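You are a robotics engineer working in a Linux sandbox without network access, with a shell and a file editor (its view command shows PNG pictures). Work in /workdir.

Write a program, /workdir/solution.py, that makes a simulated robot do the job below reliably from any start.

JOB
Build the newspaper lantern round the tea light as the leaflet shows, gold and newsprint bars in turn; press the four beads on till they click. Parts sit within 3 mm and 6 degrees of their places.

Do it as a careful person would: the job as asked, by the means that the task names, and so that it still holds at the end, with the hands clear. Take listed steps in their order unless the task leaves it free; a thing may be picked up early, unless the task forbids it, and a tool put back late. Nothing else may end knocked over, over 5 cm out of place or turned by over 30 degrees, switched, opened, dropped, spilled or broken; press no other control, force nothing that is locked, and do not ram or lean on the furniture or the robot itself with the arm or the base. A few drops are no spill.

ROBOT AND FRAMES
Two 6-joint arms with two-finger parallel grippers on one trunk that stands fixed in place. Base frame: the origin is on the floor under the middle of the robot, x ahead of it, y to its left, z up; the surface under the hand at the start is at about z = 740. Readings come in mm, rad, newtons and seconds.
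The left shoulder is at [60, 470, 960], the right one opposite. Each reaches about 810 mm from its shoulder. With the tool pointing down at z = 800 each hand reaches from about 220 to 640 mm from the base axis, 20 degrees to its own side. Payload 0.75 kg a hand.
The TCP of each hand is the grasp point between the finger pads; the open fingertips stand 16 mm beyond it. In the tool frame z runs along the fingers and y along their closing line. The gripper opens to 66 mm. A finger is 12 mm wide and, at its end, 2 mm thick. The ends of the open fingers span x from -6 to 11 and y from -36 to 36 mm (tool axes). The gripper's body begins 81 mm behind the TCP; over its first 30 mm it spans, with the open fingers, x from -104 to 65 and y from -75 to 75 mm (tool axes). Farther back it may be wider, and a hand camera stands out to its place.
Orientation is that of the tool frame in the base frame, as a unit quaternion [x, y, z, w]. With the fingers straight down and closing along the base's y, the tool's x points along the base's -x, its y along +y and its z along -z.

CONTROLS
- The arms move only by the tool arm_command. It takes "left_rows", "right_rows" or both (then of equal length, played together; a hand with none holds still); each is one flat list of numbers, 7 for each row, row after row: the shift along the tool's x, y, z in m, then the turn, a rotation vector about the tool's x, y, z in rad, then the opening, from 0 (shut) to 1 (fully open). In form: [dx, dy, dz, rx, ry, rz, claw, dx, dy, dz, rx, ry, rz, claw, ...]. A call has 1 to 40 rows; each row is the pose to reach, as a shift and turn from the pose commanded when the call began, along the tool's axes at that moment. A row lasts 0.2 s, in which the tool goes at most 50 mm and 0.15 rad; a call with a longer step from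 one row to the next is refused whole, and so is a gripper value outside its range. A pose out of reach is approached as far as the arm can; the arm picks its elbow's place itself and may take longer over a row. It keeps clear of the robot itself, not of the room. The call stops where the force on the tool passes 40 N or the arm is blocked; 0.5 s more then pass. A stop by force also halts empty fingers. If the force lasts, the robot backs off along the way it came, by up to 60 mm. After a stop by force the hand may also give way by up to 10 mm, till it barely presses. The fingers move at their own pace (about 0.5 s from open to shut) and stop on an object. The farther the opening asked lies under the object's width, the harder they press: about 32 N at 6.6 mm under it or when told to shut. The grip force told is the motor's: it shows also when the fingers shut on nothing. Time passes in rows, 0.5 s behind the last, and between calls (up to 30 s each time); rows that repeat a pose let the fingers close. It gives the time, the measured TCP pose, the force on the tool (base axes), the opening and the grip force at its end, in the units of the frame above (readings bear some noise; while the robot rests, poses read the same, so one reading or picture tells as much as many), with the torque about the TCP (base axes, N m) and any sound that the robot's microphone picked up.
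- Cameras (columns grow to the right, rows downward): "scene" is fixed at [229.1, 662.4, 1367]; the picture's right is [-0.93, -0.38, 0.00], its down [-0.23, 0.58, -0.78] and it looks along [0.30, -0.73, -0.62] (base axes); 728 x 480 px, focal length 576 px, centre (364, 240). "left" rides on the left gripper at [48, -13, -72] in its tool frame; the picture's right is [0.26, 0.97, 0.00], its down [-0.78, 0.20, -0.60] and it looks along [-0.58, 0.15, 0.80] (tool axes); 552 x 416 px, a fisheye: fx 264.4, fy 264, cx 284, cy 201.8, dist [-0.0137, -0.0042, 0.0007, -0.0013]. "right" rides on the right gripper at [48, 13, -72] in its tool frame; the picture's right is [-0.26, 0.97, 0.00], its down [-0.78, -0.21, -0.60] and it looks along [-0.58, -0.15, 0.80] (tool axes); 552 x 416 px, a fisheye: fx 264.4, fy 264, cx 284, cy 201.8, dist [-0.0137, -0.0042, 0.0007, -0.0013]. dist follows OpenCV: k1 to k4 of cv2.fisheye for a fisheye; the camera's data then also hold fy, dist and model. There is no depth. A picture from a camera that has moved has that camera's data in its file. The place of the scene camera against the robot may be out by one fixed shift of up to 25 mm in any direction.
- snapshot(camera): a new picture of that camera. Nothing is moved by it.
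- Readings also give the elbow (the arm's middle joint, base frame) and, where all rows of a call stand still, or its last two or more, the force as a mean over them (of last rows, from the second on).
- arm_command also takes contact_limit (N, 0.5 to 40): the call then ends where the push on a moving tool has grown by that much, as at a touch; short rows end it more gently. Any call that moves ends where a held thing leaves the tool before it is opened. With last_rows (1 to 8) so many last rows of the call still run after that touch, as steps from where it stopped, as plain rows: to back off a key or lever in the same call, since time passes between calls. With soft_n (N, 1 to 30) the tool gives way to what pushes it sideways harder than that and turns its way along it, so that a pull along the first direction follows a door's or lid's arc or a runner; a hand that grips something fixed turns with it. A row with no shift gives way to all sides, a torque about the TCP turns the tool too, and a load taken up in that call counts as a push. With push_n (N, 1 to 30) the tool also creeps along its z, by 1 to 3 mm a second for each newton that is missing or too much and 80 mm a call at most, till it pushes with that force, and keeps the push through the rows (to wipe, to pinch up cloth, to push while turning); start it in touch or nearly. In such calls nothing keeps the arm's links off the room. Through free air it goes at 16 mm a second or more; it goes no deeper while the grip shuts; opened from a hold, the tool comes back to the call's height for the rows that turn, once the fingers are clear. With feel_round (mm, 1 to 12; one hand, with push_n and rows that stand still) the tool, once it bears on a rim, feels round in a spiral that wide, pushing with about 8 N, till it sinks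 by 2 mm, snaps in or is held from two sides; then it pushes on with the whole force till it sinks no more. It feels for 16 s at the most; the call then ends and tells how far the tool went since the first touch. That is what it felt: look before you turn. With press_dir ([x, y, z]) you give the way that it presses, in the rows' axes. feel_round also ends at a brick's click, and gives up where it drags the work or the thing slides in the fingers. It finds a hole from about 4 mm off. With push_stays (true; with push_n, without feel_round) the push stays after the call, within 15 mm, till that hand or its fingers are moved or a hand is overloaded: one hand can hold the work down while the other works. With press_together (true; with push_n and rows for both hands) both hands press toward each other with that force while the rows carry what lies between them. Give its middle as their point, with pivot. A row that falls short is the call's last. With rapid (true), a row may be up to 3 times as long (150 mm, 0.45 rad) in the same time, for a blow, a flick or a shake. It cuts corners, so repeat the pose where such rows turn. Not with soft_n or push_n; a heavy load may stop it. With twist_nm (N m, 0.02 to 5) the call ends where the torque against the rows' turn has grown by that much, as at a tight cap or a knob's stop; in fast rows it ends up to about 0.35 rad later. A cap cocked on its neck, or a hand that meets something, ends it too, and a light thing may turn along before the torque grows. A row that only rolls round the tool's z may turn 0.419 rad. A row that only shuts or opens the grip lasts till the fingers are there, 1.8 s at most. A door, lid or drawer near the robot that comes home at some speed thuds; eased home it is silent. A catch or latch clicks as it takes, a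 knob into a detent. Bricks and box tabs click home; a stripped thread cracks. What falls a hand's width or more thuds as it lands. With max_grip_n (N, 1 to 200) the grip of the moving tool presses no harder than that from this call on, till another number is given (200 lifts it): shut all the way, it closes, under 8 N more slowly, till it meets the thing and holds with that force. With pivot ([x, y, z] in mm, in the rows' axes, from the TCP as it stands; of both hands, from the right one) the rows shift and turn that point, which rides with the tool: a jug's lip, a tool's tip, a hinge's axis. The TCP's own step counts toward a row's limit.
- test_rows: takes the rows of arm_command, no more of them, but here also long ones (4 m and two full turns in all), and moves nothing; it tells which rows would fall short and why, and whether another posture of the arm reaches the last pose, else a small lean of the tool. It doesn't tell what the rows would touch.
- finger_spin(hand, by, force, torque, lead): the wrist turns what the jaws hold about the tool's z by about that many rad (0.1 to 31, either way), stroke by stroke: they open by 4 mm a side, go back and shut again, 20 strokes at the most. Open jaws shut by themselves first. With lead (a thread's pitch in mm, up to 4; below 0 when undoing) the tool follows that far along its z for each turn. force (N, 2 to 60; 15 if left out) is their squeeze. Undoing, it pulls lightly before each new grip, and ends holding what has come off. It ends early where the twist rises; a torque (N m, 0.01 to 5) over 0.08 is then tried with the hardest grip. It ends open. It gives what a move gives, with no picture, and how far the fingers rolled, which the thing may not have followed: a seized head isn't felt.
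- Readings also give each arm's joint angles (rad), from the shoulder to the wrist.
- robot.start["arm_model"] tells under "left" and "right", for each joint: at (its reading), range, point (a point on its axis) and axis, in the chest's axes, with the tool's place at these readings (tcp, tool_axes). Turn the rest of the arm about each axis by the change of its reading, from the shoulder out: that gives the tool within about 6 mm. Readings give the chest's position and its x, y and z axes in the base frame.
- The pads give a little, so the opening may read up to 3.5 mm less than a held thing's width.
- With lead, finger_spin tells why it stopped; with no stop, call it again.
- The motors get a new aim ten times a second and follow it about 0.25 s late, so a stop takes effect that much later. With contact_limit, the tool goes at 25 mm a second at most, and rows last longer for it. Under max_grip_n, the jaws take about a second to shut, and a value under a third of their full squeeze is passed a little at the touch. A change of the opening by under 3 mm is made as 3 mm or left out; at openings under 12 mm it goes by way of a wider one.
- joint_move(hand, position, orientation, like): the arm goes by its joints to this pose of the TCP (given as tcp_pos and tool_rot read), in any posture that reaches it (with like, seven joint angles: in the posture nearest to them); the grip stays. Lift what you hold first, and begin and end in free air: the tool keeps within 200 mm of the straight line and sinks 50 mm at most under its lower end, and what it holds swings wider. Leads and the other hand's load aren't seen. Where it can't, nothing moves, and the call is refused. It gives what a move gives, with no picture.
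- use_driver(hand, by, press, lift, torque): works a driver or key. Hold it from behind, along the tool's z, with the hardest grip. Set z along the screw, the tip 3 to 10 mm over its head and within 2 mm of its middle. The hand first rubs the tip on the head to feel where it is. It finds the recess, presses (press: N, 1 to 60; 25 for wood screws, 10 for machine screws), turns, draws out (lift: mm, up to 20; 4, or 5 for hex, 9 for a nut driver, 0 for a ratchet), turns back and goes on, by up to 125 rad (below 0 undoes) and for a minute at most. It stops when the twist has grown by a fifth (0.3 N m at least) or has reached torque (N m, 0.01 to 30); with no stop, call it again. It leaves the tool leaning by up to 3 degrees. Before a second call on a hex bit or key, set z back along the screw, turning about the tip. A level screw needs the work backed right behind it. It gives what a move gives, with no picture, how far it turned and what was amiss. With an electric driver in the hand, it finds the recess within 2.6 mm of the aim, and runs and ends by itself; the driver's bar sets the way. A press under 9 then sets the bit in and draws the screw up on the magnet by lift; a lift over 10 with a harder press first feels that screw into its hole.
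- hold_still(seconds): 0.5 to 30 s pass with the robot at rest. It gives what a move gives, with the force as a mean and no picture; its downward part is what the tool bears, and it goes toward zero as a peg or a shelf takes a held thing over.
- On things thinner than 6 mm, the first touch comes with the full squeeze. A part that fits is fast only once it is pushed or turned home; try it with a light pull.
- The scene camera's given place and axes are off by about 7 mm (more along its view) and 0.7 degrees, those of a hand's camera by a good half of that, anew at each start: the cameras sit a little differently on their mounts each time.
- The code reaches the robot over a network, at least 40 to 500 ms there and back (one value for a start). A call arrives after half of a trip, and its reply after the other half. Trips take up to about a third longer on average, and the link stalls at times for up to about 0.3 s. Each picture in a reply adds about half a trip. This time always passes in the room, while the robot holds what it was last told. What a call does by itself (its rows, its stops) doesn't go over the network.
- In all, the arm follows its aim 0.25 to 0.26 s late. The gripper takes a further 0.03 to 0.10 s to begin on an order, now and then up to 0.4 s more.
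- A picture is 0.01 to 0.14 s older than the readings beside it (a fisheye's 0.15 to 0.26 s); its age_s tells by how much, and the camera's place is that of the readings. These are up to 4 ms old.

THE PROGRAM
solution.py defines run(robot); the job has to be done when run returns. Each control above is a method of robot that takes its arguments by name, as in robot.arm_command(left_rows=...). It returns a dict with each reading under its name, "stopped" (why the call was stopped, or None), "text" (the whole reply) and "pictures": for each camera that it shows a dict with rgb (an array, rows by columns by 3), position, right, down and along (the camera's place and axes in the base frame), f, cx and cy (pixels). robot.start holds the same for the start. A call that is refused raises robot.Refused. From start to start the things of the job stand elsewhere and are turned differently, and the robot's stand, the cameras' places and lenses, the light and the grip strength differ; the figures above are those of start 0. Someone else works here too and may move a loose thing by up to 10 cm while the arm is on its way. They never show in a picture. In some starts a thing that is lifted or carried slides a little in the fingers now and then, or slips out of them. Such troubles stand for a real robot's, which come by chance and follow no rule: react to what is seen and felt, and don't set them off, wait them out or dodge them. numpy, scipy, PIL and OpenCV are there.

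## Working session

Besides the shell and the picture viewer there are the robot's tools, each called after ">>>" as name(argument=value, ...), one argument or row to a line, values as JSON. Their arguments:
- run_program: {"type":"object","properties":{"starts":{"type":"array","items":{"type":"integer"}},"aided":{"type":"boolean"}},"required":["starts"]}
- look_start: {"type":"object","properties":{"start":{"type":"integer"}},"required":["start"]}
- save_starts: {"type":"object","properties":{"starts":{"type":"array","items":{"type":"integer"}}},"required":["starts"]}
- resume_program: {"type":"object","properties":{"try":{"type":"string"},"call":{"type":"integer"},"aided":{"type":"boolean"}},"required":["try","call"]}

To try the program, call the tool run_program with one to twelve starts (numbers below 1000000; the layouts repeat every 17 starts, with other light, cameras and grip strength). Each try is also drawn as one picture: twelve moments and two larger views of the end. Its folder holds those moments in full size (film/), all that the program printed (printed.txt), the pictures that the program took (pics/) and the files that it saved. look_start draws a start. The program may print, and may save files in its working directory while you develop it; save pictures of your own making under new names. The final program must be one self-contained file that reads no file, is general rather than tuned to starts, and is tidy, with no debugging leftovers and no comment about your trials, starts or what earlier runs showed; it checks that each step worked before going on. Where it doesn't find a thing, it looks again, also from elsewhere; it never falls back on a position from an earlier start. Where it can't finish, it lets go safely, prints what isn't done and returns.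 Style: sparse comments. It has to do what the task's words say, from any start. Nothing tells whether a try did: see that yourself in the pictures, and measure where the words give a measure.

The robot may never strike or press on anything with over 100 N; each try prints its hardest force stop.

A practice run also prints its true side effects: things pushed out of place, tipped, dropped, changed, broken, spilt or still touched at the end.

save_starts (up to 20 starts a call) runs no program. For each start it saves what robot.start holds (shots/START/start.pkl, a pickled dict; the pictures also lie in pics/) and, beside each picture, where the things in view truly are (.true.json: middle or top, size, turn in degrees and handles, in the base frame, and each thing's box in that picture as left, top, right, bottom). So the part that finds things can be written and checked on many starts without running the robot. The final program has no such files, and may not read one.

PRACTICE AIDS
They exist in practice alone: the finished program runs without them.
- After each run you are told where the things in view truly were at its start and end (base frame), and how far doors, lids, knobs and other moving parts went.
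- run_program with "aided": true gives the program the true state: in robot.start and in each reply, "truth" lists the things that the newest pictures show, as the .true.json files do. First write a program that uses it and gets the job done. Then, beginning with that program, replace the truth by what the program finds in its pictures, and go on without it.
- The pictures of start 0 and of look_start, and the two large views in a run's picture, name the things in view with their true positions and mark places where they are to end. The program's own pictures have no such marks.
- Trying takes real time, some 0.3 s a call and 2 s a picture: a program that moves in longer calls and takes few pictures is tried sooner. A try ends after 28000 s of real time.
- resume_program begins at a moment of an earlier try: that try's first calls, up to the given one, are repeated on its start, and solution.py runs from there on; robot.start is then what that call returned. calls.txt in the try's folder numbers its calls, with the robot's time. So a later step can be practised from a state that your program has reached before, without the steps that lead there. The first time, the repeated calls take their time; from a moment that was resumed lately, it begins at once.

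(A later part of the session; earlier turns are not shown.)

```bash
cd /workdir && cat src/e_arm.py src/f_room.py src/g_kinds.py
```

```text
# ---------------------------------------------------------------- arms

UPPER_ARM, ELBOW_BEND, FOREARM, HAND = 305.85, 0.196, 300.0, 199.7
LOWEST = np.array([-2.9, -1.7, 0.55, -2.9, 0.3, -2.9])
HIGHEST = np.array([2.9, 1.15, 2.9, 2.9, 2.1, 2.9])
DOWN = ry(np.pi)
GAPE = 66.0
# How far the command must lead each joint against friction and sag: when it falls and when it rises.
LEADS = np.array([[-2.5, -54, -13, -2, -3, -2], [2.5, -6, -1, 2, 3, 2]]) / 1000
LEAST_RUN = np.array([0.45, 1.3, 1.1, 0.9, 0.9, 0.9]) / 1000  # for each mm of a run-up
STIFFNESS = np.array([200, 200, 200, 60, 60, 20])  # N m per rad


def forward(side, q):
    """The tool's pose in the base frame. side is 1 for the left arm and -1 for the right."""
    turret = rz(-side * q[0])
    forearm = turret @ ry(q[1] + q[2])
    tool = forearm @ rz(-side * q[3]) @ ry(q[4]) @ rz(-side * q[5])
    wrist = (60, side * 470, 960) + UPPER_ARM * turret @ ry(q[1] + ELBOW_BEND)[:, 2] + FOREARM * forearm[:, 2]
    return pose(tool, wrist + HAND * tool[:, 2])


def backward(side, tools):
    """Joint angles for one pose or many, elbow up; a pose out of reach gives a straight elbow."""
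    x, y, z = np.moveaxis(tools[..., :3, 3] - HAND * tools[..., :3, 2] - (60, side * 470, 960), -1, 0)
    heading, out = np.arctan2(y, x), np.hypot(x, y)
    bend = np.arccos(np.clip((out ** 2 + z ** 2 - UPPER_ARM ** 2 - FOREARM ** 2) / (2 * UPPER_ARM * FOREARM), -1, 1))
    lean = np.arctan2(out, z) - np.arctan2(FOREARM * np.sin(bend), UPPER_ARM + FOREARM * np.cos(bend))
    ch, sh, c, s = (a[..., None] for a in (np.cos(heading), np.sin(heading), np.cos(lean + bend), np.sin(lean + bend)))
    ahead = ch * tools[..., 0, :3] + sh * tools[..., 1, :3]
    across = ch * tools[..., 1, :3] - sh * tools[..., 0, :3]
    under, along = c * ahead - s * tools[..., 2, :3], s * ahead + c * tools[..., 2, :3]
    return np.stack([-side * heading, lean - ELBOW_BEND, bend + ELBOW_BEND,
                     -side * np.arctan2(across[..., 2], under[..., 2]), np.arccos(np.clip(along[..., 2], -1, 1)),
                     -side * np.arctan2(along[..., 1], -along[..., 0])], -1)


def slopes_of(function, values):
    """How a pose changes, in its own frame, with each of the values it depends on."""
    back = inv(function(values))
    return np.array([twist(back @ function(values + step)) for step in np.eye(len(values)) * 1e-5]).T / 1e-5


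def between(a, b, share):
    return pose(a[:3, :3] @ rot(share * rotvec(inv(a) @ b)), a[:3, 3] + share * (b[:3, 3] - a[:3, 3]))


def raised(tools, rise):
    """Tool poses drawn back as steeply as the slot between the fingers allows."""
    across, tools = tools[..., :3, 1], tools.copy()
    tools[..., :3, 3] += rise * unit(UP - across * across[..., 2:])
    return tools


class Gauge:
    """Kalman filter for an arm's errors: its stand, joint zeros, tool, and a rest that fades as the arm moves."""

    REST = np.square([1.0, 1.0, 1.0, 0.005, 0.005, 0.005])

    def __init__(self, side, site):
        self.side, self.site, self.anchor = side, site, np.zeros(6)
        self.errors = np.zeros(24)
        self.spread = np.diag(np.r_[np.square([25, 25, 8, 0.01, 0.01, 0.1, 0.02, 0.02, 0.03, 0.05, 0.05, 0.05,
                                               1.5, 1.5, 1.5, 0.008, 0.008, 0.008]), self.REST])

    @property
    def base(self):
        return untwist(self.errors[:6]) @ inv(self.site)

    def fade(self, q):
        return np.exp(-np.linalg.norm((q - self.anchor) * [2, 2, 2, 1, 1, 0.7]))

    def tool(self, q, errors=None):
        """The true tool pose in the site frame at these joint readings."""
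        e = self.errors if errors is None else errors
        return (untwist(e[:6]) @ inv(self.site) @ forward(self.side, q + e[6:12])
                @ untwist(e[12:18] + self.fade(q) * e[18:]))

    def joints(self, tools, rest=0.0):
        e = self.errors
        return backward(self.side, inv(self.base) @ tools @ inv(untwist(e[12:18] + rest * e[18:]))) - e[6:12]

    def exact_joints(self, tool):
        return self.joints(tool, self.fade(self.joints(tool)))

    def doubt(self, q):
        """Moves the filter to these readings and gives the spread of the tool's pose there."""
        keep = np.r_[np.ones(18), np.full(6, self.fade(q))]
        self.errors, self.anchor = self.errors * keep, q
        self.spread = self.spread * np.outer(keep, keep) + np.diag(np.r_[np.zeros(18), self.REST * (1.03 - keep[-1] ** 2)])
        slopes = slopes_of(lambda e: self.tool(q, e), self.errors)
        return slopes @ self.spread @ slopes.T

    def learn(self, q, tool, spread):
        """Takes in the pose and spread that a picture gave, starting from doubt(q)."""
        slopes = slopes_of(lambda e: self.tool(q, e), self.errors)
        before = slopes @ self.spread @ slopes.T
        gain = self.spread @ slopes.T @ np.linalg.inv(before)
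        for _ in range(3):
            self.errors = self.errors + gain @ twist(inv(self.tool(q)) @ tool)
        self.spread = self.spread - gain @ (before - spread) @ gain.T


class Hand:
    """An arm with its gripper and camera. Poses are true ones, in the site frame."""

    def __init__(self, robot, name):
        self.robot, self.name, self.side = robot, name, 1 if name == 'left' else -1
        self.gauge, self.opening, self.clicked = Gauge(self.side, pose()), GAPE, False
        self.read(robot.start)
        self.mount = self.told_mount = inv(forward(self.side, self.q)) @ camera_of(robot.start['pictures'][name])
        self.aim, self.trim, self.synced, self.load = self.q, np.zeros(6), False, None

    def read(self, reply):
        self.stopped = reply['stopped'] or ('the arm fell short' if 'out of reach' in reply['text'] else None)
        self.width = reply[self.name + '_width']
        self.listen(reply)
        told = pose(Rotation.from_quat(reply[self.name + '_tool_rot']).as_matrix(), reply[self.name + '_tcp_pos'])
        q = np.delete(reply[self.name + '_joint angles'], 2)
        weights = np.array([0.01, 0.01, 0.01, 1, 1, 1])
        slopes = slopes_of(lambda j: forward(self.side, j), q) * weights[:, None]
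        rest = twist(inv(forward(self.side, q)) @ told) * weights
        self.q = q + np.linalg.solve(slopes.T @ slopes + np.eye(6), slopes.T @ rest)
        if self.stopped:
            self.aim, self.synced = self.q, False

    def listen(self, reply):
        self.clicked |= bool(re.search('heard.*(snap|click)', reply['text']))

    @property
    def tool(self):
        return self.gauge.tool(self.q)

    def snapshot(self):
        self.listen(reply := self.robot.snapshot(camera=self.name))
        picture = reply['pictures'][self.name]
        self.q = backward(self.side, camera_of(picture) @ inv(self.told_mount))
        return picture

    def take(self, part, hold, grasp):
        self.load, part.hand, part.hold, part.grasp = part, self, hold, grasp

    def let_go(self):
        part, self.load = self.load, None
        part.rest, part.hand = part.place, None

    def leave_in(self, seat):
        self.load.seat, self.load.giver, self.load.clicked = seat, self, self.clicked
        self.let_go()

    def sync(self):
        if not self.synced:
            self.jump(self.aim)

    def jump(self, q):
        """Goes to joint readings by an absolute move, after which the commanded pose is known."""
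        goal, self.aim, self.synced = forward(self.side, q), q, True
        self.read(self.robot.joint_move(hand=self.name, position=goal[:3, 3].tolist(),
                                        orientation=Rotation.from_matrix(goal[:3, :3]).as_quat().tolist(),
                                        like=np.insert(q, 2, 0).tolist()))

    def send(self, aims, **limits):
        """Plays commanded joint angles as rows; False if the robot stopped on the way."""
        goals, last = [], forward(self.side, self.aim)
        for aim in aims:
            goal = forward(self.side, aim)
            step = twist(inv(last) @ goal)
            count = int(max(np.linalg.norm(step[:3]) / 48, np.linalg.norm(step[3:]) / 0.145)) + 1
            goals += [between(last, goal, (i + 1) / count) for i in range(count)]
            last = goal
        for start in range(0, len(goals), 40):
            back, batch = inv(forward(self.side, self.aim)), goals[start:start + 40]
            rows = [np.r_[twist(back @ goal) / [1000, 1000, 1000, 1, 1, 1], self.opening / GAPE] for goal in batch]
            self.aim = backward(self.side, batch[-1])
            self.read(self.robot.arm_command(**{self.name + '_rows': np.round(rows, 7).ravel().tolist()}, **limits))
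            if self.stopped:
                return False
        return True

    def follow(self, path):
        """Takes the joint readings along a path, leading each joint by its friction."""
        aims, last, aim = [], self.q, self.aim
        for q in path:
            moving = np.abs(q - last) > 0.001
            aim = np.where(moving, q + self.trim + np.where(q > last, LEADS[1], LEADS[0]), aim)
            last = np.where(moving, q, last)
            aims.append(aim)
        return self.send(aims)

    def straight(self, start, goal, step):
        move = twist(inv(start) @ goal)
        count = int(max(np.linalg.norm(move[:3]), 300 * np.linalg.norm(move[3:])) / step) + 1
        return [self.gauge.exact_joints(between(start, goal, (i + 1) / count)) for i in range(count)]

    def line(self, goal, step):
        self.follow(self.straight(self.tool, goal, step))

    def run_up(self, goal, length):
        """Joint readings for coming down to a pose such that each joint slides, and always from the same side."""
        q, above = self.gauge.exact_joints(goal), raised(goal, length)
        away = self.gauge.exact_joints(above) - q
        away = np.where(away < -0.001, -1, 1) * np.maximum(np.abs(away), length * LEAST_RUN)
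        away[1] = -abs(away[1])
        return self.straight(self.tool, above, 20)[:-1] + [q + away * share for share in (1, 1, 0.75, 0.5, 0.3, 0.13, 0)]

    def settle(self, goal, point, within, tries, length=9):
        """Comes down to a pose, again and again if need be, and learns by how much to aim off.

        If something holds the tool up, it stays just above that, and tells how far above the pose.
        """
        level, high, sunk, rise = unit(goal[:3, 1] * [1, 1, 0]), np.inf, 0.0, 0.0
        for attempt in range(tries + 1):
            if (attempt == tries and not rise) or not self.follow(self.run_up(goal, length)):
                break
            miss = carry(self.tool, point) - carry(goal, point)
            log('    settle', miss)
            step = -np.clip(miss, -4, 4) * (0.8 if attempt == 0 else 0.5)
            if miss[2] > max(within[2], high - 0.25) and not rise:
                rise, step[2], goal = miss[2] + 0.4, -sunk, shift(z=miss[2] + 0.4) @ goal
                log('    held up', rise)
            self.trim += self.steps_for(step, point)
            high, sunk = miss[2] if miss[2] > within[2] else np.inf, sunk + step[2]
            if np.all(np.abs([miss @ np.cross(level, UP), miss @ level, miss[2]]) < within):
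                break
        return rise

    def slopes(self, point):
        """How a point of the tool moves, and how the tool turns, in the site's axes with each joint."""
        slopes = slopes_of(lambda q: self.gauge.tool(q) @ shift(*point), self.q)
        return np.vstack([self.tool[:3, :3] @ slopes[:3], self.tool[:3, :3] @ slopes[3:]])

    def steps_for(self, move, point):
        slopes = self.slopes(point) * np.array([1, 1, 1, 100, 100, 100])[:, None]
        return np.linalg.solve(slopes.T @ slopes + 400 * np.eye(6), slopes.T @ np.r_[move, 0, 0, 0])

    def stir(self, point, toward):
        """Circles a point of the tool about a spot beside it, by the wrist alone, whose joints give way most easily."""
        per_mm = np.linalg.pinv(self.slopes(point)[:2, 3:5], 0.2)
        sizes = np.r_[np.linspace(1.4, 2.6, 7), np.linspace(2.6, 0, 13)]
        self.send([self.aim + np.r_[0, 0, 0, per_mm @ (toward + size * rz(k * TAU / 8)[:2, 0]), 0] for k, size in enumerate(sizes)])

    def grip(self, opening, force=200):
        self.opening = float(np.clip(opening, 0, GAPE))
        self.send([self.aim], max_grip_n=force)


def camera_of(picture):
    axes = Rotation.from_matrix(np.c_[picture['right'], picture['down'], picture['along']]).as_matrix()
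    return pose(axes, picture['position'])


# ---------------------------------------------------------------- room to move

def balls(points, radius):
    points = np.vstack(points)
    return np.c_[points, np.full(len(points), radius)]


def circle(radius, count, x=0.0, y=0.0, z=0.0):
    a = np.arange(count) * TAU / count
    return np.c_[x + radius * np.cos(a), y + radius * np.sin(a), np.full(count, z)]


def rim(xs, ys, z):
    corners = np.array([(xs[i], ys[j], z) for i, j in ((0, 0), (0, 1), (1, 1), (1, 0), (0, 0))])
    return [np.linspace(a, b, int(np.linalg.norm(b - a) / 7)) for a, b in zip(corners, corners[1:])]


def moved(place, bulk):
    return np.c_[carry(place, bulk[:, :3]), bulk[:, 3]]


FITTINGS = np.vstack([
    balls([np.linspace((*p, FOOT_TOP), (*p, POST_TOP - POST_RADIUS), 16) for p in POSTS], POST_RADIUS),
    balls([peg.centre + 2 * UP for peg in PEGS], 3.5),
    balls([(x, y, 3) for x in (20, 80) for y in (-180, -240)], 3),
    balls(rim((-58, 58), (-58, 58), FOOT_TOP - 2) + [circle(23, 24, z=FOOT_TOP + 2)], 2)])
TOWER = [box((-52, 52), (-52, 52), (0, POST_TOP), BROWN)]
BOARD_RIM = balls(rim((-158, 118), (-278, 278), -2), 2)

PALM = [box((-20, 20), (-76, 76), (-105, -81), BLACK), box((20, 65), (-28, 28), (-105, -74), BLACK),
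        box((-120, -20), (-22, 22), (-140, -95), BLACK), box((-42, 32), (-35, 35), (-230, -105), BLACK)]
ARM_BULK = np.vstack([balls([(0, y, z) for y in (-30, 30) for z in (5, -25, -55)], 28),
                      balls([(0, y, -95) for y in (-55, 0, 55)] + [(x, 0, -105) for x in (-95, -50, 40)], 36),
                      balls([(0, 0, z) for z in (-140, -180, -220)], 45)])
TIP = np.array([4.5, 0.0, 16.0])
DECK_CORNER = (200, np.inf, 855)


def beyond_board(x, y):
    return np.maximum(np.abs(x + 20) - 140, np.abs(y) - 280)


def beyond_foot(x, y):
    return np.maximum(np.abs(x), np.abs(y)) - FOOT_HALF


def floor_height(x, y):
    return np.where(beyond_foot(x, y) < 0, FOOT_TOP, np.where(beyond_board(x, y) < 0, 0, -BOARD_THICK))


def gripper_gap(tools, width, bulk):
    """How far the gripper stays from a set of balls, for each of many tool poses. Its far parts get a margin."""
    hulls = [(hull, side * width / 2, margin) for side in (-1, 1) for hull, margin in zip(FINGERS[side], (0, 2))]
    hulls += [(hull, 0, 8) for hull in PALM]
    local = (bulk[None, :, :3] - tools[:, None, :3, 3]) @ tools[:, :3, :3]
    gap = np.full(len(tools), 80.0)
    for hull, y, margin in hulls:
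        points = local - (0, y, 0)
        row, column = np.nonzero(np.sum((points - hull.centre) ** 2, 2) < (hull.bound + 35 + bulk[:, 3]) ** 2)
        away = (points[row, column] @ hull.planes[:, :3].T + hull.planes[:, 3]).max(1)
        np.minimum.at(gap, row, away - bulk[column, 3] - margin)
    return gap


def ground_gap(tools, width, wall, base=None):
    """How far the gripper stays from the work, from the leaflet beyond x = wall, and from the robot's own deck."""
    corners = [hull.corners for hull in PALM]
    for side, (end, root) in FINGERS.items():
        edges = np.linspace(end.corners[:4], end.corners[4:], 19)[1:6].reshape(-1, 3)
        corners.append(np.vstack([end.corners, edges, root.corners]) + (0, side * width / 2, 0))
    corners = np.vstack(corners)
    points = corners @ tools[:, :3, :3].transpose(0, 2, 1) + tools[:, None, :3, 3]
    x, y, z = np.moveaxis(points, -1, 0)
    gap = z + BOARD_THICK
    for out, up in ((beyond_board(x, y), z), (beyond_foot(x, y), z - FOOT_TOP)):
        gap = np.minimum(gap, np.where((out > 0) & (up > 0), np.hypot(out, up), np.maximum(out, up)))
    # Fingertips may go near the ground; the palm may not.
    gap += np.where(corners[:, 2] > 0, np.minimum(2 * gap, 4), np.where(corners[:, 2] < -70, -4, 0))
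    gap = np.minimum(gap, (wall + 0.7 * (z + BOARD_THICK) - x) * 0.8)
    if base is not None:
        gap = np.minimum(gap, (carry(inv(base), points) - DECK_CORNER).max(2))
    return gap.min(1)


def load_gap(places, load, bulk):
    """How far a part stays from a set of balls, for each of many poses."""
    points = load[:, :3] @ places[:, :3, :3].transpose(0, 2, 1) + places[:, None, :3, 3]
    away, index = cKDTree(bulk[:, :3]).query(points, k=2)
    return ((away - bulk[index, 3]).min(2) - load[:, 3]).min(1)


def strain(q):
    """A cost for postures in which the arm is inexact: elbow or wrist nearly straight."""
    cost = ((np.maximum(1.0 - q[..., 2], 0) / 0.2) ** 2 + (np.maximum(0.8 - q[..., 4], 0) / 0.25) ** 2
            + 0.04 * (q[..., 3] ** 2 + q[..., 5] ** 2))
    return np.where(np.all((q > LOWEST) & (q < HIGHEST), -1), cost, np.inf)


# ---------------------------------------------------------------- the parts

def sphere(count):
    """Directions spread evenly all round."""
    z, a = 1 - (2 * np.arange(count) + 1) / count, np.arange(count) * 2.39996
    return np.c_[np.sqrt(1 - z * z) * np.cos(a), np.sqrt(1 - z * z) * np.sin(a), z]


def grip_at(x, depth, tilt, heading=0.0):
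    """The tool's pose on a part, with the lower corner of the fingertips at that depth."""
    return pose(rz(heading) @ ry(tilt) @ DOWN, (x, 0, depth + 4.9 * abs(np.sin(tilt)))) @ shift(*-TIP)


class Hold:
    """A way to hold parts.

    widths: the least and the most that the gripper reads in it; wide, loose: the openings to come down over a
    part and to let it go; grips: tool poses on the part, each with its cost.
    """

    def __init__(self, widths, wide, loose, grips):
        self.widths, self.wide, self.loose = widths, wide, loose
        self.grips, self.fees = (np.array(a) for a in zip(*grips))


class Kind:
    """What all parts of one sort share.

    period: the turn after which it looks the same, 0 if it is round; under: from its origin down to its underside;
    mouth: the height at which it meets its place; clear: the agreement with pictures that leaves no doubt;
    holds: the first is for building, the others only for setting it down elsewhere.
    """

    def __init__(self, name, count, shape, bulk, period, under, mouth, clear, holds):
        self.name, self.count, self.shape, self.bulk, self.period = name, count, shape, bulk, period
        self.under, self.mouth, self.clear, self.holds, self.hold = under, mouth, clear, holds, holds[0]
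        self.turns = np.array([pose(rz(a)) for a in np.arange(0, TAU - 0.01, period or TAU / 24)])
        if period:
            self.turns = np.vstack([self.turns, self.turns @ pose(rx(np.pi))])
        self.holes = [solid for solid in shape if solid.stuff == HOLE]
        many = np.repeat(bulk, 100 // len(bulk) + 1, 0)
        ways = sphere(len(many))[np.arange(len(many)) * 37 % len(many)]
        skin, halo = many[:, :3] + 0.75 * many[:, 3:] * ways, many[:, :3] + (many[:, 3:] + 11) * unit(ways * (1, 1, 0))
        halo = halo[(cdist(halo, bulk[:, :3]) - bulk[:, 3]).min(1) > 8]
        self.probes = np.vstack([skin, halo])
        self.signs = np.r_[np.full(len(skin), 1 / len(skin)), np.full(len(halo), -0.6 / len(halo))]


TILTS = np.arange(-0.9, 0.65, 0.1)
BY_RODS = Hold((3, 6), 19, 12,
               [(grip_at(x, depth, tilt), (x / 22) ** 2 + (tilt / 0.6) ** 2 + (depth + 5))
                for depth in (-5, -2.5) for x in (-18, -9, 0, 9, 18) for tilt in TILTS if abs(x - 16 * np.tan(tilt)) < 22])
ASKEW = Hold((3, 13.5), 24, 22,
             [(pose(rx(side * roll)) @ grip_at(x, -4.5, tilt), (x / 22) ** 2 + (tilt / 0.6) ** 2 + fee)
              for roll, fee in ((0, 0), (0.25, 0.5), (0.5, 2), (1.05, 0), (1.2, 0.5), (1.35, 2), (1.55, 6))
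              for side in (-1, 1) for x in (-14, 0, 14) for tilt in TILTS[1::2] if abs(x - 16 * np.tan(tilt)) < 22])
BY_EYE = Hold((15, 22), 33, 28,
              [(grip_at(x, -4.5, tilt, heading), 1 + (heading / 0.8) ** 2 + (tilt / 0.6) ** 2)
               for x in (-SPAN, SPAN) for heading in np.arange(-0.9, 1, 0.3) for tilt in TILTS[1::2]])


def bar_kind(name, stuff):
    shape = ([Cylinder((x, 0, -6.7), (x, 0, 6.7), EYE_RADIUS, stuff) for x in (-SPAN, SPAN)]
             + [Cylinder((-33, 0, z), (33, 0, z), 2.95, stuff, rims=False) for z in (-3.3, 3.3)]
             + [Spot((x, 0, 6.7 * side), side * UP, 3.4) for x in (-SPAN, SPAN) for side in (-1, 1)])
    bulk = balls([circle(6.5, 8, x, 0, z) for x in (-SPAN, SPAN) for z in (-3.5, 3.5)]
                 + [np.linspace((-30, 0, z), (30, 0, z), 11) for z in (-3.5, 3.5)], 3.5)
    return Kind(name, 4, shape, bulk, np.pi, 7, POST_TOP, 0.62, (BY_RODS, ASKEW, BY_EYE))


GOLD_BAR, NEWS_BAR = bar_kind('gold bar', GOLD), bar_kind('newsprint bar', NEWS)
BARS = (GOLD_BAR, NEWS_BAR)
CROWN = Kind('crown', 1,
             [Cylinder((x, y, -4), (x, y, 4), EYE_RADIUS, GOLD) for x, y in POSTS]
             + [Cylinder((*p * 0.58, 0), (*p * 0.85, 0), 3, GOLD, rims=False) for p in POSTS]
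             + hoop(32.5, 4, -2, RED) + hoop(32.5, 4, 2, RED),
             np.vstack([balls([circle(6, 8, *p) for p in POSTS], 4), balls([circle(32.5, 40, z=z) for z in (-2, 2)], 2),
                        balls([(*p * s, 0) for p in POSTS for s in (0.64, 0.72, 0.8)], 3)]),
             np.pi / 2, 4, POST_TOP, 0.4,
             [Hold((1.5, 5.5), 18, 10,
                   [(pose(rz(a)) @ grip_at(32.5, -3.3, tilt, heading), (a / 0.5) ** 2 + (tilt / 0.4) ** 2)
                    for a in (-0.35, 0, 0.35) for heading in (-np.pi / 2, np.pi / 2) for tilt in TILTS[1::2]])])
LIGHT = Kind('tea light', 1,
             [Cylinder((0, 0, 0), (0, 0, 18), 19, WHITE), Cylinder((0, 0, 18), (0, 0, 34), 3, GOLD, rims=False)],
             balls([circle(15, 16, z=4), circle(15, 16, z=14), circle(8, 8, z=14), (0, 0, 24), (0, 0, 32)], 4),
             0, 0, FOOT_TOP + 4.5, 0.55,
             [Hold((32, 39), 51, 44, [(grip_at(0, 7, tilt), (tilt / 0.5) ** 2) for tilt in TILTS])])
BY_SIDES = Hold((12, 19), 28, 23,
                [(pose(ry(tilt) @ DOWN) @ shift(-TIP[0], 0, -13), min((tilt / 0.7) ** 2, 3 * abs(tilt)) + 1.4 * (tilt > 1.1))
                 for tilt in np.arange(-3.15, 3.1, 0.15)])
ANYHOW = Hold((12, 19), 24, 23, [(pose(), 2.5)])
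BEAD = Kind('bead', 4, [Ball((0, 0, 0), BEAD_RADIUS, GREEN)], balls([(0, 0, 0)], BEAD_RADIUS),
            0, 7, POST_TOP, 0.44, [BY_SIDES])
KINDS = (CROWN, LIGHT, NEWS_BAR, GOLD_BAR, BEAD)


class Part:
    def __init__(self, kind):
        self.kind, self.rest, self.views, self.sides = kind, pose(), [], []
        self.hand = self.hold = self.grasp = self.goal = self.seat = self.giver = None
        self.handled = self.misses = self.presses = 0
        self.studied = self.plain = self.steady = self.clicked = self.done = False

    @property
    def place(self):
        return self.hand.tool @ self.grasp if self.hand else self.rest

    @place.setter
    def place(self, place):
        self.rest = place
        if self.hand:
            self.grasp = inv(self.hand.tool) @ place

    @property
    def body(self):
        return self.kind.shape, self.place

    @property
    def bulk(self):
        return moved(self.place, self.kind.bulk)
```

```bash
cd /workdir && cat src/h_see.py src/i_cell.py
```

```text
# ---------------------------------------------------------------- finding things in pictures

def plane(xs, ys, z):
    """Points of a level plane as a picture: x along the rows, y down the columns."""
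    return np.stack(np.broadcast_arrays(xs[None, :], ys[:, None], float(z)), -1)


def find_site(view):
    """The rough pose of the board and the foot, from a view whose camera is given in the base frame."""
    xs, ys, table = np.arange(0, 1000, 5.0), np.arange(-800, 800, 5.0), 740 + BOARD_THICK
    maps = np.zeros((len(ys), len(xs), 2), np.float32)
    for k, (stuff, z) in enumerate(((BLUE, table), (BROWN, table + FOOT_TOP))):
        pixels = view.project(plane(xs, ys, z))
        maps[..., k] = view.sample((view.level > -0.95) * (view.likeness(stuff, 0.12) - 0.3), pixels) * view.shows(pixels)
    best = (-np.inf,)
    for yaw in np.arange(-0.4, 0.41, 0.05):
        x, y, _ = np.moveaxis(plane(np.arange(-250, 251, 5.0), np.arange(-380, 381, 5.0), 0) @ rz(yaw), -1, 0)
        foot, out = beyond_foot(x, y) < 0, beyond_board(x, y)
        pattern = np.float32(np.dstack([(out < 0) * 1.0 - (out > 0) * (out < 50) - 4 * foot, 3 * foot]))
        _, score, _, (i, j) = cv2.minMaxLoc(cv2.matchTemplate(maps, pattern, cv2.TM_CCORR))
        best = max(best, (score, yaw, xs[i] + 250, ys[j] + 380))
    return pose(rz(best[1]), (*best[2:], table))


SURFACE = plane(np.arange(-204, 301, 2.0), np.arange(-480, 481, 2.0), 0)
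SURFACE[..., 2] = blur(floor_height(SURFACE[..., 0], SURFACE[..., 1]), 3)


def top_view(kind, views, known):
    """How much each spot of the work surface looks like a part of this kind, leaving out the known balls."""
    points, total, weights = SURFACE + (kind.under + kind.bulk[:, 2].mean()) * UP, 0, 0.03
    for view in views:
        free, eye = view.free.copy(), view.camera[:3, 3]
        radii = (known[:, 3] + 1.5) * view.focal[0] / np.linalg.norm(known[:, :3] - eye, axis=1)
        for (x, y), radius in zip(view.project(known[:, :3]), radii):
            cv2.circle(free, (round(x), round(y)), round(radius) + 1, 0, -1)
        pixels, away = view.project(points), eye - points
        weight = view.shows(pixels, 4) * view.sample(free, pixels) * (230 * away[..., 2] / np.sum(away ** 2, -1)) ** 2
        total, weights = total + weight * np.sqrt(view.sample(view.evidence(kind), pixels)), weights + weight
    return cv2.morphologyEx(np.float32((total / weights) ** 2), cv2.MORPH_TOPHAT, np.ones((21, 21)))


def likely_spots(kind, views, known, count):
    """Where the footprint of a kind fits the top view best: x, y and yaw."""
    top, grid = top_view(kind, views, known), plane(*[np.arange(-84, 85, 2.0)] * 2, 0)
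    best, yaws = np.zeros(top.shape), np.zeros(top.shape)
    for yaw in np.arange(0, kind.period + 0.01, 0.08):
        away = (cdist(grid[..., :2].reshape(-1, 2), kind.bulk[:, :2] @ rz(-yaw)[:2, :2]) - kind.bulk[:, 3]).min(1)
        inside, around = away < 0, (away > 4) & (away < 12)
        score = cv2.filter2D(top, -1, np.float32(inside / inside.sum() - around / around.sum()).reshape(grid.shape[:2]))
        yaws[score > best], best = yaw, np.maximum(best, score)
    spots = []
    while len(spots) < count and best.max() > 0.15:
        at = np.unravel_index(np.argmax(best), best.shape)
        spots.append(np.r_[SURFACE[at][:2], yaws[at]])
        local = (SURFACE - SURFACE[at]) @ rz(yaws[at])
        best[np.hypot(np.maximum(np.abs(local[..., 0]) - kind.bulk[:, 0].max(), 0), local[..., 1]) < 14] = 0
    return spots


def resting(kind, spots, roll):
    """The poses in which a part with that roll comes to lie at many spots (x, y, yaw)."""
    points, radii = kind.bulk[:, :3] @ rx(roll).T, kind.bulk[:, 3]
    if kind is BEAD:
        points, radii = points - kind.under * UP, 0 * radii
    c, s = np.cos(spots[:, 2:]), np.sin(spots[:, 2:])
    x, y = spots[:, :1] + c * points[:, 0] - s * points[:, 1], spots[:, 1:2] + s * points[:, 0] + c * points[:, 1]
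    need = radii - BOARD_THICK
    for out, top in ((beyond_board(x, y), 0), (beyond_foot(x, y), FOOT_TOP)):
        need = np.where(out < radii, top + np.sqrt(np.maximum(radii ** 2 - np.maximum(out, 0) ** 2, 0)), need)
    pitches = np.arange(-0.3, 0.31, 0.025) if kind in BARS else np.zeros(1)
    heights = ((need - points[:, 2])[:, None] + pitches[:, None] * points[:, 0]).max(2)
    lowest = np.argmin(heights + np.abs(pitches), 1)
    places = np.tile(np.eye(4), (len(spots), 1, 1))
    places[:, :3, :3] = Rotation.from_euler('ZYX', np.c_[spots[:, 2], pitches[lowest], np.full(len(spots), roll)]).as_matrix()
    places[:, :3, 3] = np.c_[spots[:, :2], heights.min(1)]
    return places


def rings(centres, normals, radius):
    across = unit(np.cross(normals, (0.31, 0.53, 0.79)))
    return np.array([centres + x * across + y * np.cross(normals, across) for x, y, _ in circle(radius, 10)])


def hole_darkness(view, centres, normals):
    """How much darker than its surround the mouth of each of many holes shows, and how squarely it is seen."""
    inside, around = (np.array([view.sample(view.level, view.project(points)) for points in rings(centres, normals, radius)])
                      for radius in (1.4, 4.8))
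    pixels, facing = view.project(centres), np.sum(unit(view.camera[:3, 3] - centres) * normals, -1)
    return np.percentile(around, 25, axis=0) - inside.mean(0), facing * view.shows(pixels) * view.sample(view.free, pixels)


def agreement(kind, views, places):
    """For each of many poses: how well the part's looks show on it and not beside it, and how well its holes show."""
    def placed(points):
        return np.array(points) @ places[:, :3, :3].transpose(0, 2, 1) + places[:, None, :3, 3]

    probes, looks, seen, holes = placed(kind.probes), 0, 0.1, 0
    for view in views:
        pixels, near = view.project(probes), (230 / np.linalg.norm(view.camera[:3, 3] - places[0, :3, 3])) ** 2
        weight = near * view.shows(pixels) * view.sample(view.free, pixels)
        looks, seen = looks + (weight * view.sample(view.evidence(kind), pixels)) @ kind.signs, seen + weight.mean(1)
        if kind.holes:
            centres = placed([hole.centre for hole in kind.holes])
            dark, facing = hole_darkness(view, centres, placed([h.centre + h.axes[:, 2] for h in kind.holes]) - centres)
            holes = holes + near / 2 * np.sum(np.clip((facing - 0.25) / 0.4, 0, 1) * (np.clip(dark / 0.8, 0, 1) - 0.25), 1)
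    return (looks + holes) / seen


def spot_of(place):
    return np.r_[place[:2, 3], yaw_of(place)]


def lay(kind, views, spot, rolls=(0, 0.25, -0.25, 0.5, -0.5, np.pi / 2)):
    """How well the best resting pose near a spot (x, y, yaw) agrees with the views, and that pose."""
    steps = np.arange(-3, 4)
    grid = np.stack(np.meshgrid(steps, steps, steps / 60 if kind.period else [0]), -1).reshape(-1, 3)
    views, best = [view for view in views if view.shows(view.project((*spot[:2], 0)), -20)], (-np.inf,)
    for roll in rolls if kind in BARS else (0,):
        centre = spot
        for step in (2.5, 0.8):
            places = resting(kind, centre + step * grid, roll)
            score = agreement(kind, views, places) - 2e-3 * np.linalg.norm(grid * (1, 1, 60), axis=1)
            centre, place = centre + step * grid[np.argmax(score)], places[np.argmax(score)]
        level = np.ptp(floor_height(*moved(place, kind.bulk)[:, :2].T)) == 0
        score = score.max() - (0.3 if level else 0.01) * np.sin(2 * abs(roll))
        if score > best[0]:
            best = score, place
    return best


NORMALS = sphere(3000)


class Disc:
    """The circle that a bead makes in a view, sought within some reach of where its centre is expected."""

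    def __init__(self, view, others, centre, reach):
        eye = view.camera[:3, 3]
        axes, far = swing(UP, centre - eye), np.linalg.norm(centre - eye)
        pixel = far / view.focal[0]
        radius = BEAD_RADIUS - 0.4 * pixel
        grid = plane(*[np.arange(-reach - 12, reach + 12.1, 0.5)] * 2, 0)
        away, pixels = np.linalg.norm(grid, axis=-1), view.project(centre + grid @ axes.T)
        green = view.sample(np.clip(view.green / (view.rgb[..., 1] + 12) / 0.12 - 0.6, 0, 1), pixels) * view.shows(pixels)
        near = away[2 * reach:-2 * reach, 2 * reach:-2 * reach]
        fill = cv2.filter2D(green, -1, np.float32((2.0 * (near < radius) - (near < 12)) / np.sum(near < radius)))
        at = np.unravel_index(np.argmax(fill - 0.08 * (away / reach) ** 2 - (away > reach)), fill.shape)
        guess = found = grid[at] + radius * UP
        ways, offsets, stiffness = circle(1, 48), np.arange(-3.5, 2.6, 0.1), np.diag([0.25, 0.25, 11])
        for width in np.maximum((1.2, 0.6, 0.35, 0.25), pixel / 2):
            pixels = view.project(centre + (found * (1, 1, 0) + ways[:, None] * (found[2] + offsets)[:, None]) @ axes.T)
            profiles = view.sample(view.green, pixels)
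            fall = -30 * pixel * gaussian_filter1d(profiles, 8 * pixel, 1, order=1, mode='nearest')
            outside = np.array([np.interp(offsets + 2 * pixel, offsets, profile) for profile in profiles])
            score = np.maximum(fall - np.maximum(outside, 0), 0)
            k = np.argmax(score * np.exp(-0.5 * (offsets / (2 * width + 0.5)) ** 2), 1)
            peak = fall * np.exp(-0.5 * ((offsets - offsets[k, None]) / (1.5 * pixel)) ** 2)
            peak = np.maximum(peak - 0.7 * peak.max(1, keepdims=True), 1e-9)
            misses = peak @ offsets / peak.sum(1)
            strength = np.minimum(score[np.arange(len(k)), k] / 12, 1) * view.shows(pixels[:, -1])
            weight = strength / (1 + (misses / width / np.where(misses > 0, 2, 1)) ** 2) ** 2 / (2 * width) ** 2
            weighted = (ways + UP).T * weight
            step = np.linalg.solve(weighted @ (ways + UP) + stiffness, weighted @ misses + stiffness @ (guess - found))
            found = found + step
        self.cover = np.mean((np.abs(misses - (ways + UP) @ step) < 1.5 * width) & (strength > 0.3))
        self.view, self.others, self.fill, self.ray = view, others, fill[at], unit(centre + axes[:, :2] @ found[:2] - eye)
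        self.expected, self.centre = centre, eye + self.ray * far * radius / found[2]
        along = np.outer(self.ray, self.ray)
        self.weight = self.cover ** 2 * ((np.eye(3) - along) / (0.2 + pixel / 4) ** 2 + along / (0.018 * far) ** 2)

    def hole_signs(self, turn):
        """How much speaks for or against the bead's hole in each of the NORMALS of a frame."""
        view, normals, eye = self.view, NORMALS @ turn.T, self.view.camera[:3, 3]
        mouths = eye + self.ray * np.linalg.norm(self.expected - eye) + BEAD.under * normals
        inside, around = (view.sample(view.shade, view.project(rings(mouths, normals, radius))) for radius in (1.5, 4.7))
        dark = np.percentile(around, 15, axis=0) - inside.mean(0)
        rays = (rings(self.expected + BEAD.under * normals, normals, 3)[::2] - eye).reshape(-1, 3)
        free = np.all((cast(self.others, eye, unit(rays))[0] > np.linalg.norm(rays, axis=1) - 3).reshape(-1, len(normals)), 0)
        return free * np.clip((-normals @ self.ray - 0.2) / 0.3, 0, 1) * (np.clip(dark, 0, 0.8) - 0.06)


class BeadFit:
    """Like Fit, for a bead, whose outline tells nothing of its turn."""

    def __init__(self, sights, guess, spread, reaches, prior, hinge):
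        centre, axes = prior[:3, 3], (prior @ hinge)[:3, :3]
        discs = [Disc(view, others, guess[:3, 3], min(reaches[0], 14))
                 for view, _, others in sights if view.shows(view.project(centre))]
        self.discs = [disc for disc in discs if disc.cover > 0.25 and disc.fill > 0.2]
        stiffness, move = axes / np.square(spread[:3]) @ axes.T, np.zeros(3)
        shares = np.ones(len(self.discs))
        for _ in range(3 if self.discs else 0):
            weights = [share * disc.weight for share, disc in zip(shares, self.discs)]
            move = np.linalg.solve(sum(weights) + stiffness, sum(w @ (d.centre - centre) for w, d in zip(weights, self.discs)))
            shares = [1 / (1 + np.sum(np.cross(d.centre - centre - move, d.ray) ** 2) / 2) for d in self.discs]
        self.place, self.count = shift(*move) @ prior, 16 * len(self.discs)
        self.cover = max((min(1.0, 2 * disc.cover) * share for share, disc in zip(shares, self.discs)), default=0.0)

    def hole_signs(self, turn=np.eye(3)):
        return sum((disc.hole_signs(turn) for disc in self.discs), np.zeros(len(NORMALS)))


def hole_from(signs, least=0.08):
    """The direction from a bead's centre to its hole, if the signs are clear."""
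    log('  hole', round(signs.max(), 2), NORMALS[np.argmax(signs)])
    return unit(np.maximum(signs - 0.7 * signs.max(), 0) @ NORMALS) if signs.max() > least else None


# ---------------------------------------------------------------- moving about and looking

class Trouble(Exception):
    """A step did not go as it should."""


def dome(elevations, count):
    return np.array([rz(a) @ ry(-e)[:, 0] for e in elevations for a in np.arange(count) * TAU / count])


STEEP, SLANT, LOW, AROUND = dome((0.85, 1.1, 1.4), 8), dome((0.75, 1.0), 12), dome((0.65,), 16), dome((0.45, 0.7, 0.95), 18)
DETOURS = ((0, 0), (0, 0.2), (0.2, 0), (0, 0.4), (0.45, 0), (0.3, 0.4))


class Cell:
    """The two hands among the parts."""

    def __init__(self, robot):
        self.robot, self.hands = robot, [Hand(robot, 'left'), Hand(robot, 'right')]
        self.parts, self.lost = [], [Part(kind) for kind in KINDS for _ in range(kind.count)]
        self.foot, self.wall, self.stale, self.in_vain = pose(), 152.0, True, 0

    def other(self, hand):
        return self.hands[hand is self.hands[0]]

    def lose(self, part, how):
        if part.hand:
            part.hand.let_go()
        part.seat, self.stale = None, True
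        self.parts.remove(part)
        self.lost.append(part)
        raise Trouble(f'a {part.kind.name} {how}')

    def check(self, hand):
        """Raises if the hand has lost what it held or its last move was cut short."""
        part = hand.load
        if part and ('left the tool' in (hand.stopped or '') or hand.width < part.hold.widths[0] / 2):
            if part.goal is None or np.linalg.norm((part.place - part.goal)[:2, 3]) > 8:
                self.lose(part, 'slipped from the fingers')
            hand.leave_in(part.goal)
            hand.grip(part.hold.loose)
            raise Trouble(f'a {part.kind.name} slipped from the fingers over its place')
        if hand.stopped:
            raise Trouble(hand.stopped)

    def bulk(self, without=None):
        return np.vstack([FITTINGS, BOARD_RIM] + [p.bulk for p in self.parts if p is not without and not p.hand])

    def gap(self, hand, tools, width, bulk):
        near = cKDTree(tools[:, :3, 3]).query(bulk[:, :3], distance_upper_bound=230)[0] < np.inf
        return np.minimum(gripper_gap(tools, width, bulk[near]), ground_gap(tools, width, self.wall, hand.gauge.base))

    def rate(self, hand, tools, widths, bulk, rises=(0,), comfort=6.0):
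        """A cost for each tool pose, and for the way up from it; infinite where it won't do."""
        flat = tools.reshape(-1, 4, 4)
        cost = np.maximum(strain(hand.gauge.joints(flat)), strain(hand.gauge.joints(raised(flat, rises[-1]))) - 1)
        gap = np.full(len(flat), 80.0)
        for rise in rises:
            for width in widths:
                fit = np.flatnonzero(cost < np.inf)
                if len(fit):
                    gap[fit] = np.minimum(gap[fit], self.gap(hand, raised(flat[fit], rise), width, bulk))
                    cost[gap < 0.1 * comfort] = np.inf
        return (cost + 3 * np.maximum(1 - gap / comfort, 0) ** 2).reshape(tools.shape[:-2])

    def cheapest(self, hand, tools, fees, *terms):
        """The least sum of fee and rate among many tool poses, and its index."""
        flat, fees = tools.reshape(-1, 4, 4), np.broadcast_to(fees, tools.shape[:-2]).ravel()
        least, best = fees + strain(hand.gauge.joints(flat)), (np.inf, 0)
        for batch in np.array_split(np.argsort(least), len(flat) // 100 + 1):
            if least[batch[0]] >= best[0]:
                break
            cost = fees[batch] + self.rate(hand, flat[batch], *terms)
            best = min(best, (cost.min(), batch[np.argmin(cost)]))
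        return best[0], np.unravel_index(best[1], tools.shape[:-2])

    @staticmethod
    def arm_bulk(hand, q):
        tool, wrist = hand.gauge.tool(q), hand.gauge.tool(q * [1, 1, 1, 1, 0, 1])
        forearm = carry(tool, (0, 0, -HAND)) - np.arange(1, 6)[:, None] * 60 * wrist[:3, 2]
        return np.vstack([moved(tool, ARM_BULK), balls([forearm], 45)])

    def apart(self, hand, path, bulk):
        """The room between an arm and a set of balls, at each point of its path."""
        own = np.array([self.arm_bulk(hand, q) for q in path])
        return (np.linalg.norm(own[:, :, None, :3] - bulk[:, :3], axis=-1) - own[..., 3:] - bulk[:, 3]).min((1, 2))

    def route(self, hand, goal):
        """Joint readings along a way to the goal, raised, swung out and drawn in as far as need be.

        With it comes the room to spare from the things below and from the other arm.
        """
        count = int(np.abs((goal - hand.q) * [4, 4, 3, 2, 2, 1]).max() / 0.25) + 5
        share = np.linspace(0, 1, 2 * count + 1)[:, None]
        other, bulk, ways = self.other(hand), self.bulk(), []
        for (out, back), lift in product(DETOURS, (0, 0.05, 0.1, 0.16, 0.24, 0.34, 0.48)):
            hump = np.abs(np.sin(np.pi * share)) ** 0.7 * [-out, -lift - back, 1.2 * back, 0, 0, 0]
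            path = np.clip(hand.q + (goal - hand.q) * share + hump, LOWEST, HIGHEST)
            tools = np.array([hand.gauge.tool(q) for q in path])
            gap = self.gap(hand, tools, max(hand.width, hand.opening), bulk)
            if hand.load:
                places, load = tools @ hand.load.grasp, hand.load.kind.bulk
                gap = np.minimum(gap, load_gap(places, load, bulk))
                gap = np.minimum(gap, [np.min(moved(p, load) @ [0, 0, 1, -1]) for p in places])
            gaps = np.array([gap, self.apart(hand, path, self.arm_bulk(other, other.q))])
            gone = np.linalg.norm(tools[:, :3, 3] - tools[[0, -1], None, :3, 3], axis=2)
            spare = (gaps - np.minimum((gaps[:, [0, -1], None] + 0.15 * gone).min(1) - 2, 25)).min(1)
            ways.append((min(*spare, 0) - 6 * (out + back + lift), path[2::2], spare))
            if spare.min() >= 0 or (spare[0] > -4 and spare[1] >= 0 and lift > 0.4):
                break
        return max(ways, key=first)[1:]

    def travel(self, hand, tool):
        goal, other = hand.gauge.exact_joints(tool), self.other(hand)
        if strain(goal) == np.inf:
            raise Trouble('a pose is out of reach')
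        hand.sync()
        if not other.load and self.apart(hand, [goal], self.arm_bulk(other, other.q))[0] < 20:
            self.park(other)
        path, spare = self.route(hand, goal)
        if spare[1] < -5:
            self.park(hand if other.load else other)
            path, spare = self.route(hand, goal)
        if spare.min() < -2:
            log('  tight route', spare)
        if spare.min() < -22:
            raise Trouble('there is no free way')
        hand.trim = np.zeros(6)
        hand.follow(path)
        self.check(hand)

    def park(self, hand):
        """Takes a hand out of the way, and tells whether it had to move."""
        home = backward(hand.side, pose(DOWN, (330, hand.side * 400, 1000)))
        if np.abs(hand.q - home).max() < 0.1:
            return False
        hand.sync()
        hand.follow(self.route(hand, home)[0])
        self.check(hand)
        return True

    def blockers(self, hand):
        other = self.other(hand)
        return finger_bodies(hand.tool, hand.width) + finger_bodies(other.tool, other.width) + [(PALM, other.tool)]

    def bodies(self, without=None):
        return [p.body for p in self.parts if p is not without] + [(TABLE_TOP, pose())]

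    def look(self, hand, picture=None):
        """Takes a picture and lets the board and the foot in it correct the arm's gauge."""
        picture = picture or hand.snapshot()
        doubt, tool = hand.gauge.doubt(hand.q), hand.tool
        view = View(picture, tool @ hand.mount)
        sights = [(view, BOARD + FOOT, self.blockers(hand) + self.bodies())]
        sure = np.diag(doubt)[:3].max() < 5
        for reaches in ((10, 4, 4), (40, 20, 8, 4, 4))[not sure:]:
            fit = Fit(sights, pose(), doubt, reaches, hinge=tool)
            view.trusted = fit.cover > 0.6 and fit.count > 15
            if view.trusted:
                hand.gauge.learn(hand.q, inv(fit.place) @ tool, fit.spread)
                break
        view.camera, view.blockers = hand.tool @ hand.mount, self.blockers(hand)
        log('  look', hand.name, twist(inv(tool) @ hand.tool) * [1, 1, 1, 57, 57, 57], round(fit.cover, 2), fit.count)
        return view

    def fit(self, part, views, spread, reaches, hinge=np.eye(4), rise=0):
        others = self.bodies(part) + [(BOARD, pose()), (FOOT + PEGS, self.foot)]
        sights = [(view, part.kind.shape, view.blockers + others) for view in views]
        fit = (BeadFit if part.kind is BEAD else Fit)(sights, shift(z=rise) @ part.place, spread, reaches, part.place, hinge)
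        log('  fit', part.kind.name, twist(inv(part.place) @ fit.place) * [1, 1, 1, 57, 57, 57], round(fit.cover, 2), fit.count)
        return fit

    def vantage(self, hands, points, directions, distances, fees=0.0, avoid=None):
        """Brings the camera of one of the hands to see some points from one of the directions, and tells which hand."""
        target = points.mean(0)
        eyes = np.array([target + d * directions for d in distances]).reshape(-1, 3)
        fees = np.ravel([fees + np.zeros(len(directions)) + 0.7 * k for k in range(len(distances))])
        along = unit(target - eyes)
        across = unit(np.cross(along, UP + [1e-3, 0, 0]))
        frames = np.tile(np.eye(4), (len(eyes), 1, 1))
        frames[:, :3] = np.stack([np.cross(across, along), across, along, eyes], -1)
        options = [(np.inf, None, None)] * 5
        for hand in hands:
            # The target is to show just above the fingertips.
            tools = frames[:, None] @ [pose(rz(a) @ ry(0.3)) @ shift(*-hand.mount[:3, 3]) for a in np.arange(8) * TAU / 8]
            cost = 0.4 * self.rate(hand, tools, (GAPE,), self.bulk(), comfort=150) + fees[:, None]
            other = self.other(hand)
            stands = avoid or [other.q]
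            bulk, there = np.vstack([self.arm_bulk(other, q) for q in stands]), other.gauge.tool(stands[0])
            screens = finger_bodies(there, other.width) + [(PALM, there)] if other.load else []
            screens += [(TOWER, pose())] * bool(beyond_foot(*target[:2]) > 0 and self.parts)
            for i, j in zip(*np.unravel_index(np.argsort(cost, None), cost.shape)):
                if cost[i, j] >= options[-1][0]:
                    break
                hidden = cast(screens, eyes[i], unit(points - eyes[i]))[0] < np.linalg.norm(points - eyes[i], axis=1) - 3
                q = hand.gauge.exact_joints(tools[i, j])
                room = self.apart(hand, [q], bulk)[0] if other.load else np.inf
                if strain(q) < np.inf and room > 8:
                    total = cost[i, j] + 6 * hidden.mean() + 0.1 * np.abs(q - hand.q).max() + max(1.5 - room / 30, 0)
                    options = sorted(options + [(total, hand, tools[i, j])], key=first)[:-1]
        for need, (cost, hand, tool) in product((-5, -20), options):
            if hand and (not self.other(hand).load or self.route(hand, hand.gauge.exact_joints(tool))[1].min() > need):
                log('  vantage', hand.name, round(cost, 2), hand.gauge.exact_joints(tool))
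                hand.opening = GAPE
                if np.abs(hand.gauge.exact_joints(tool) - hand.q).max() > 0.1:
                    self.travel(hand, tool)
                return hand
        if any(self.other(hand).load and self.park(hand) for hand in hands):
            return self.vantage(hands, points, directions, distances, fees[:len(directions)], avoid)
        raise Trouble('there is no view of the work')
```

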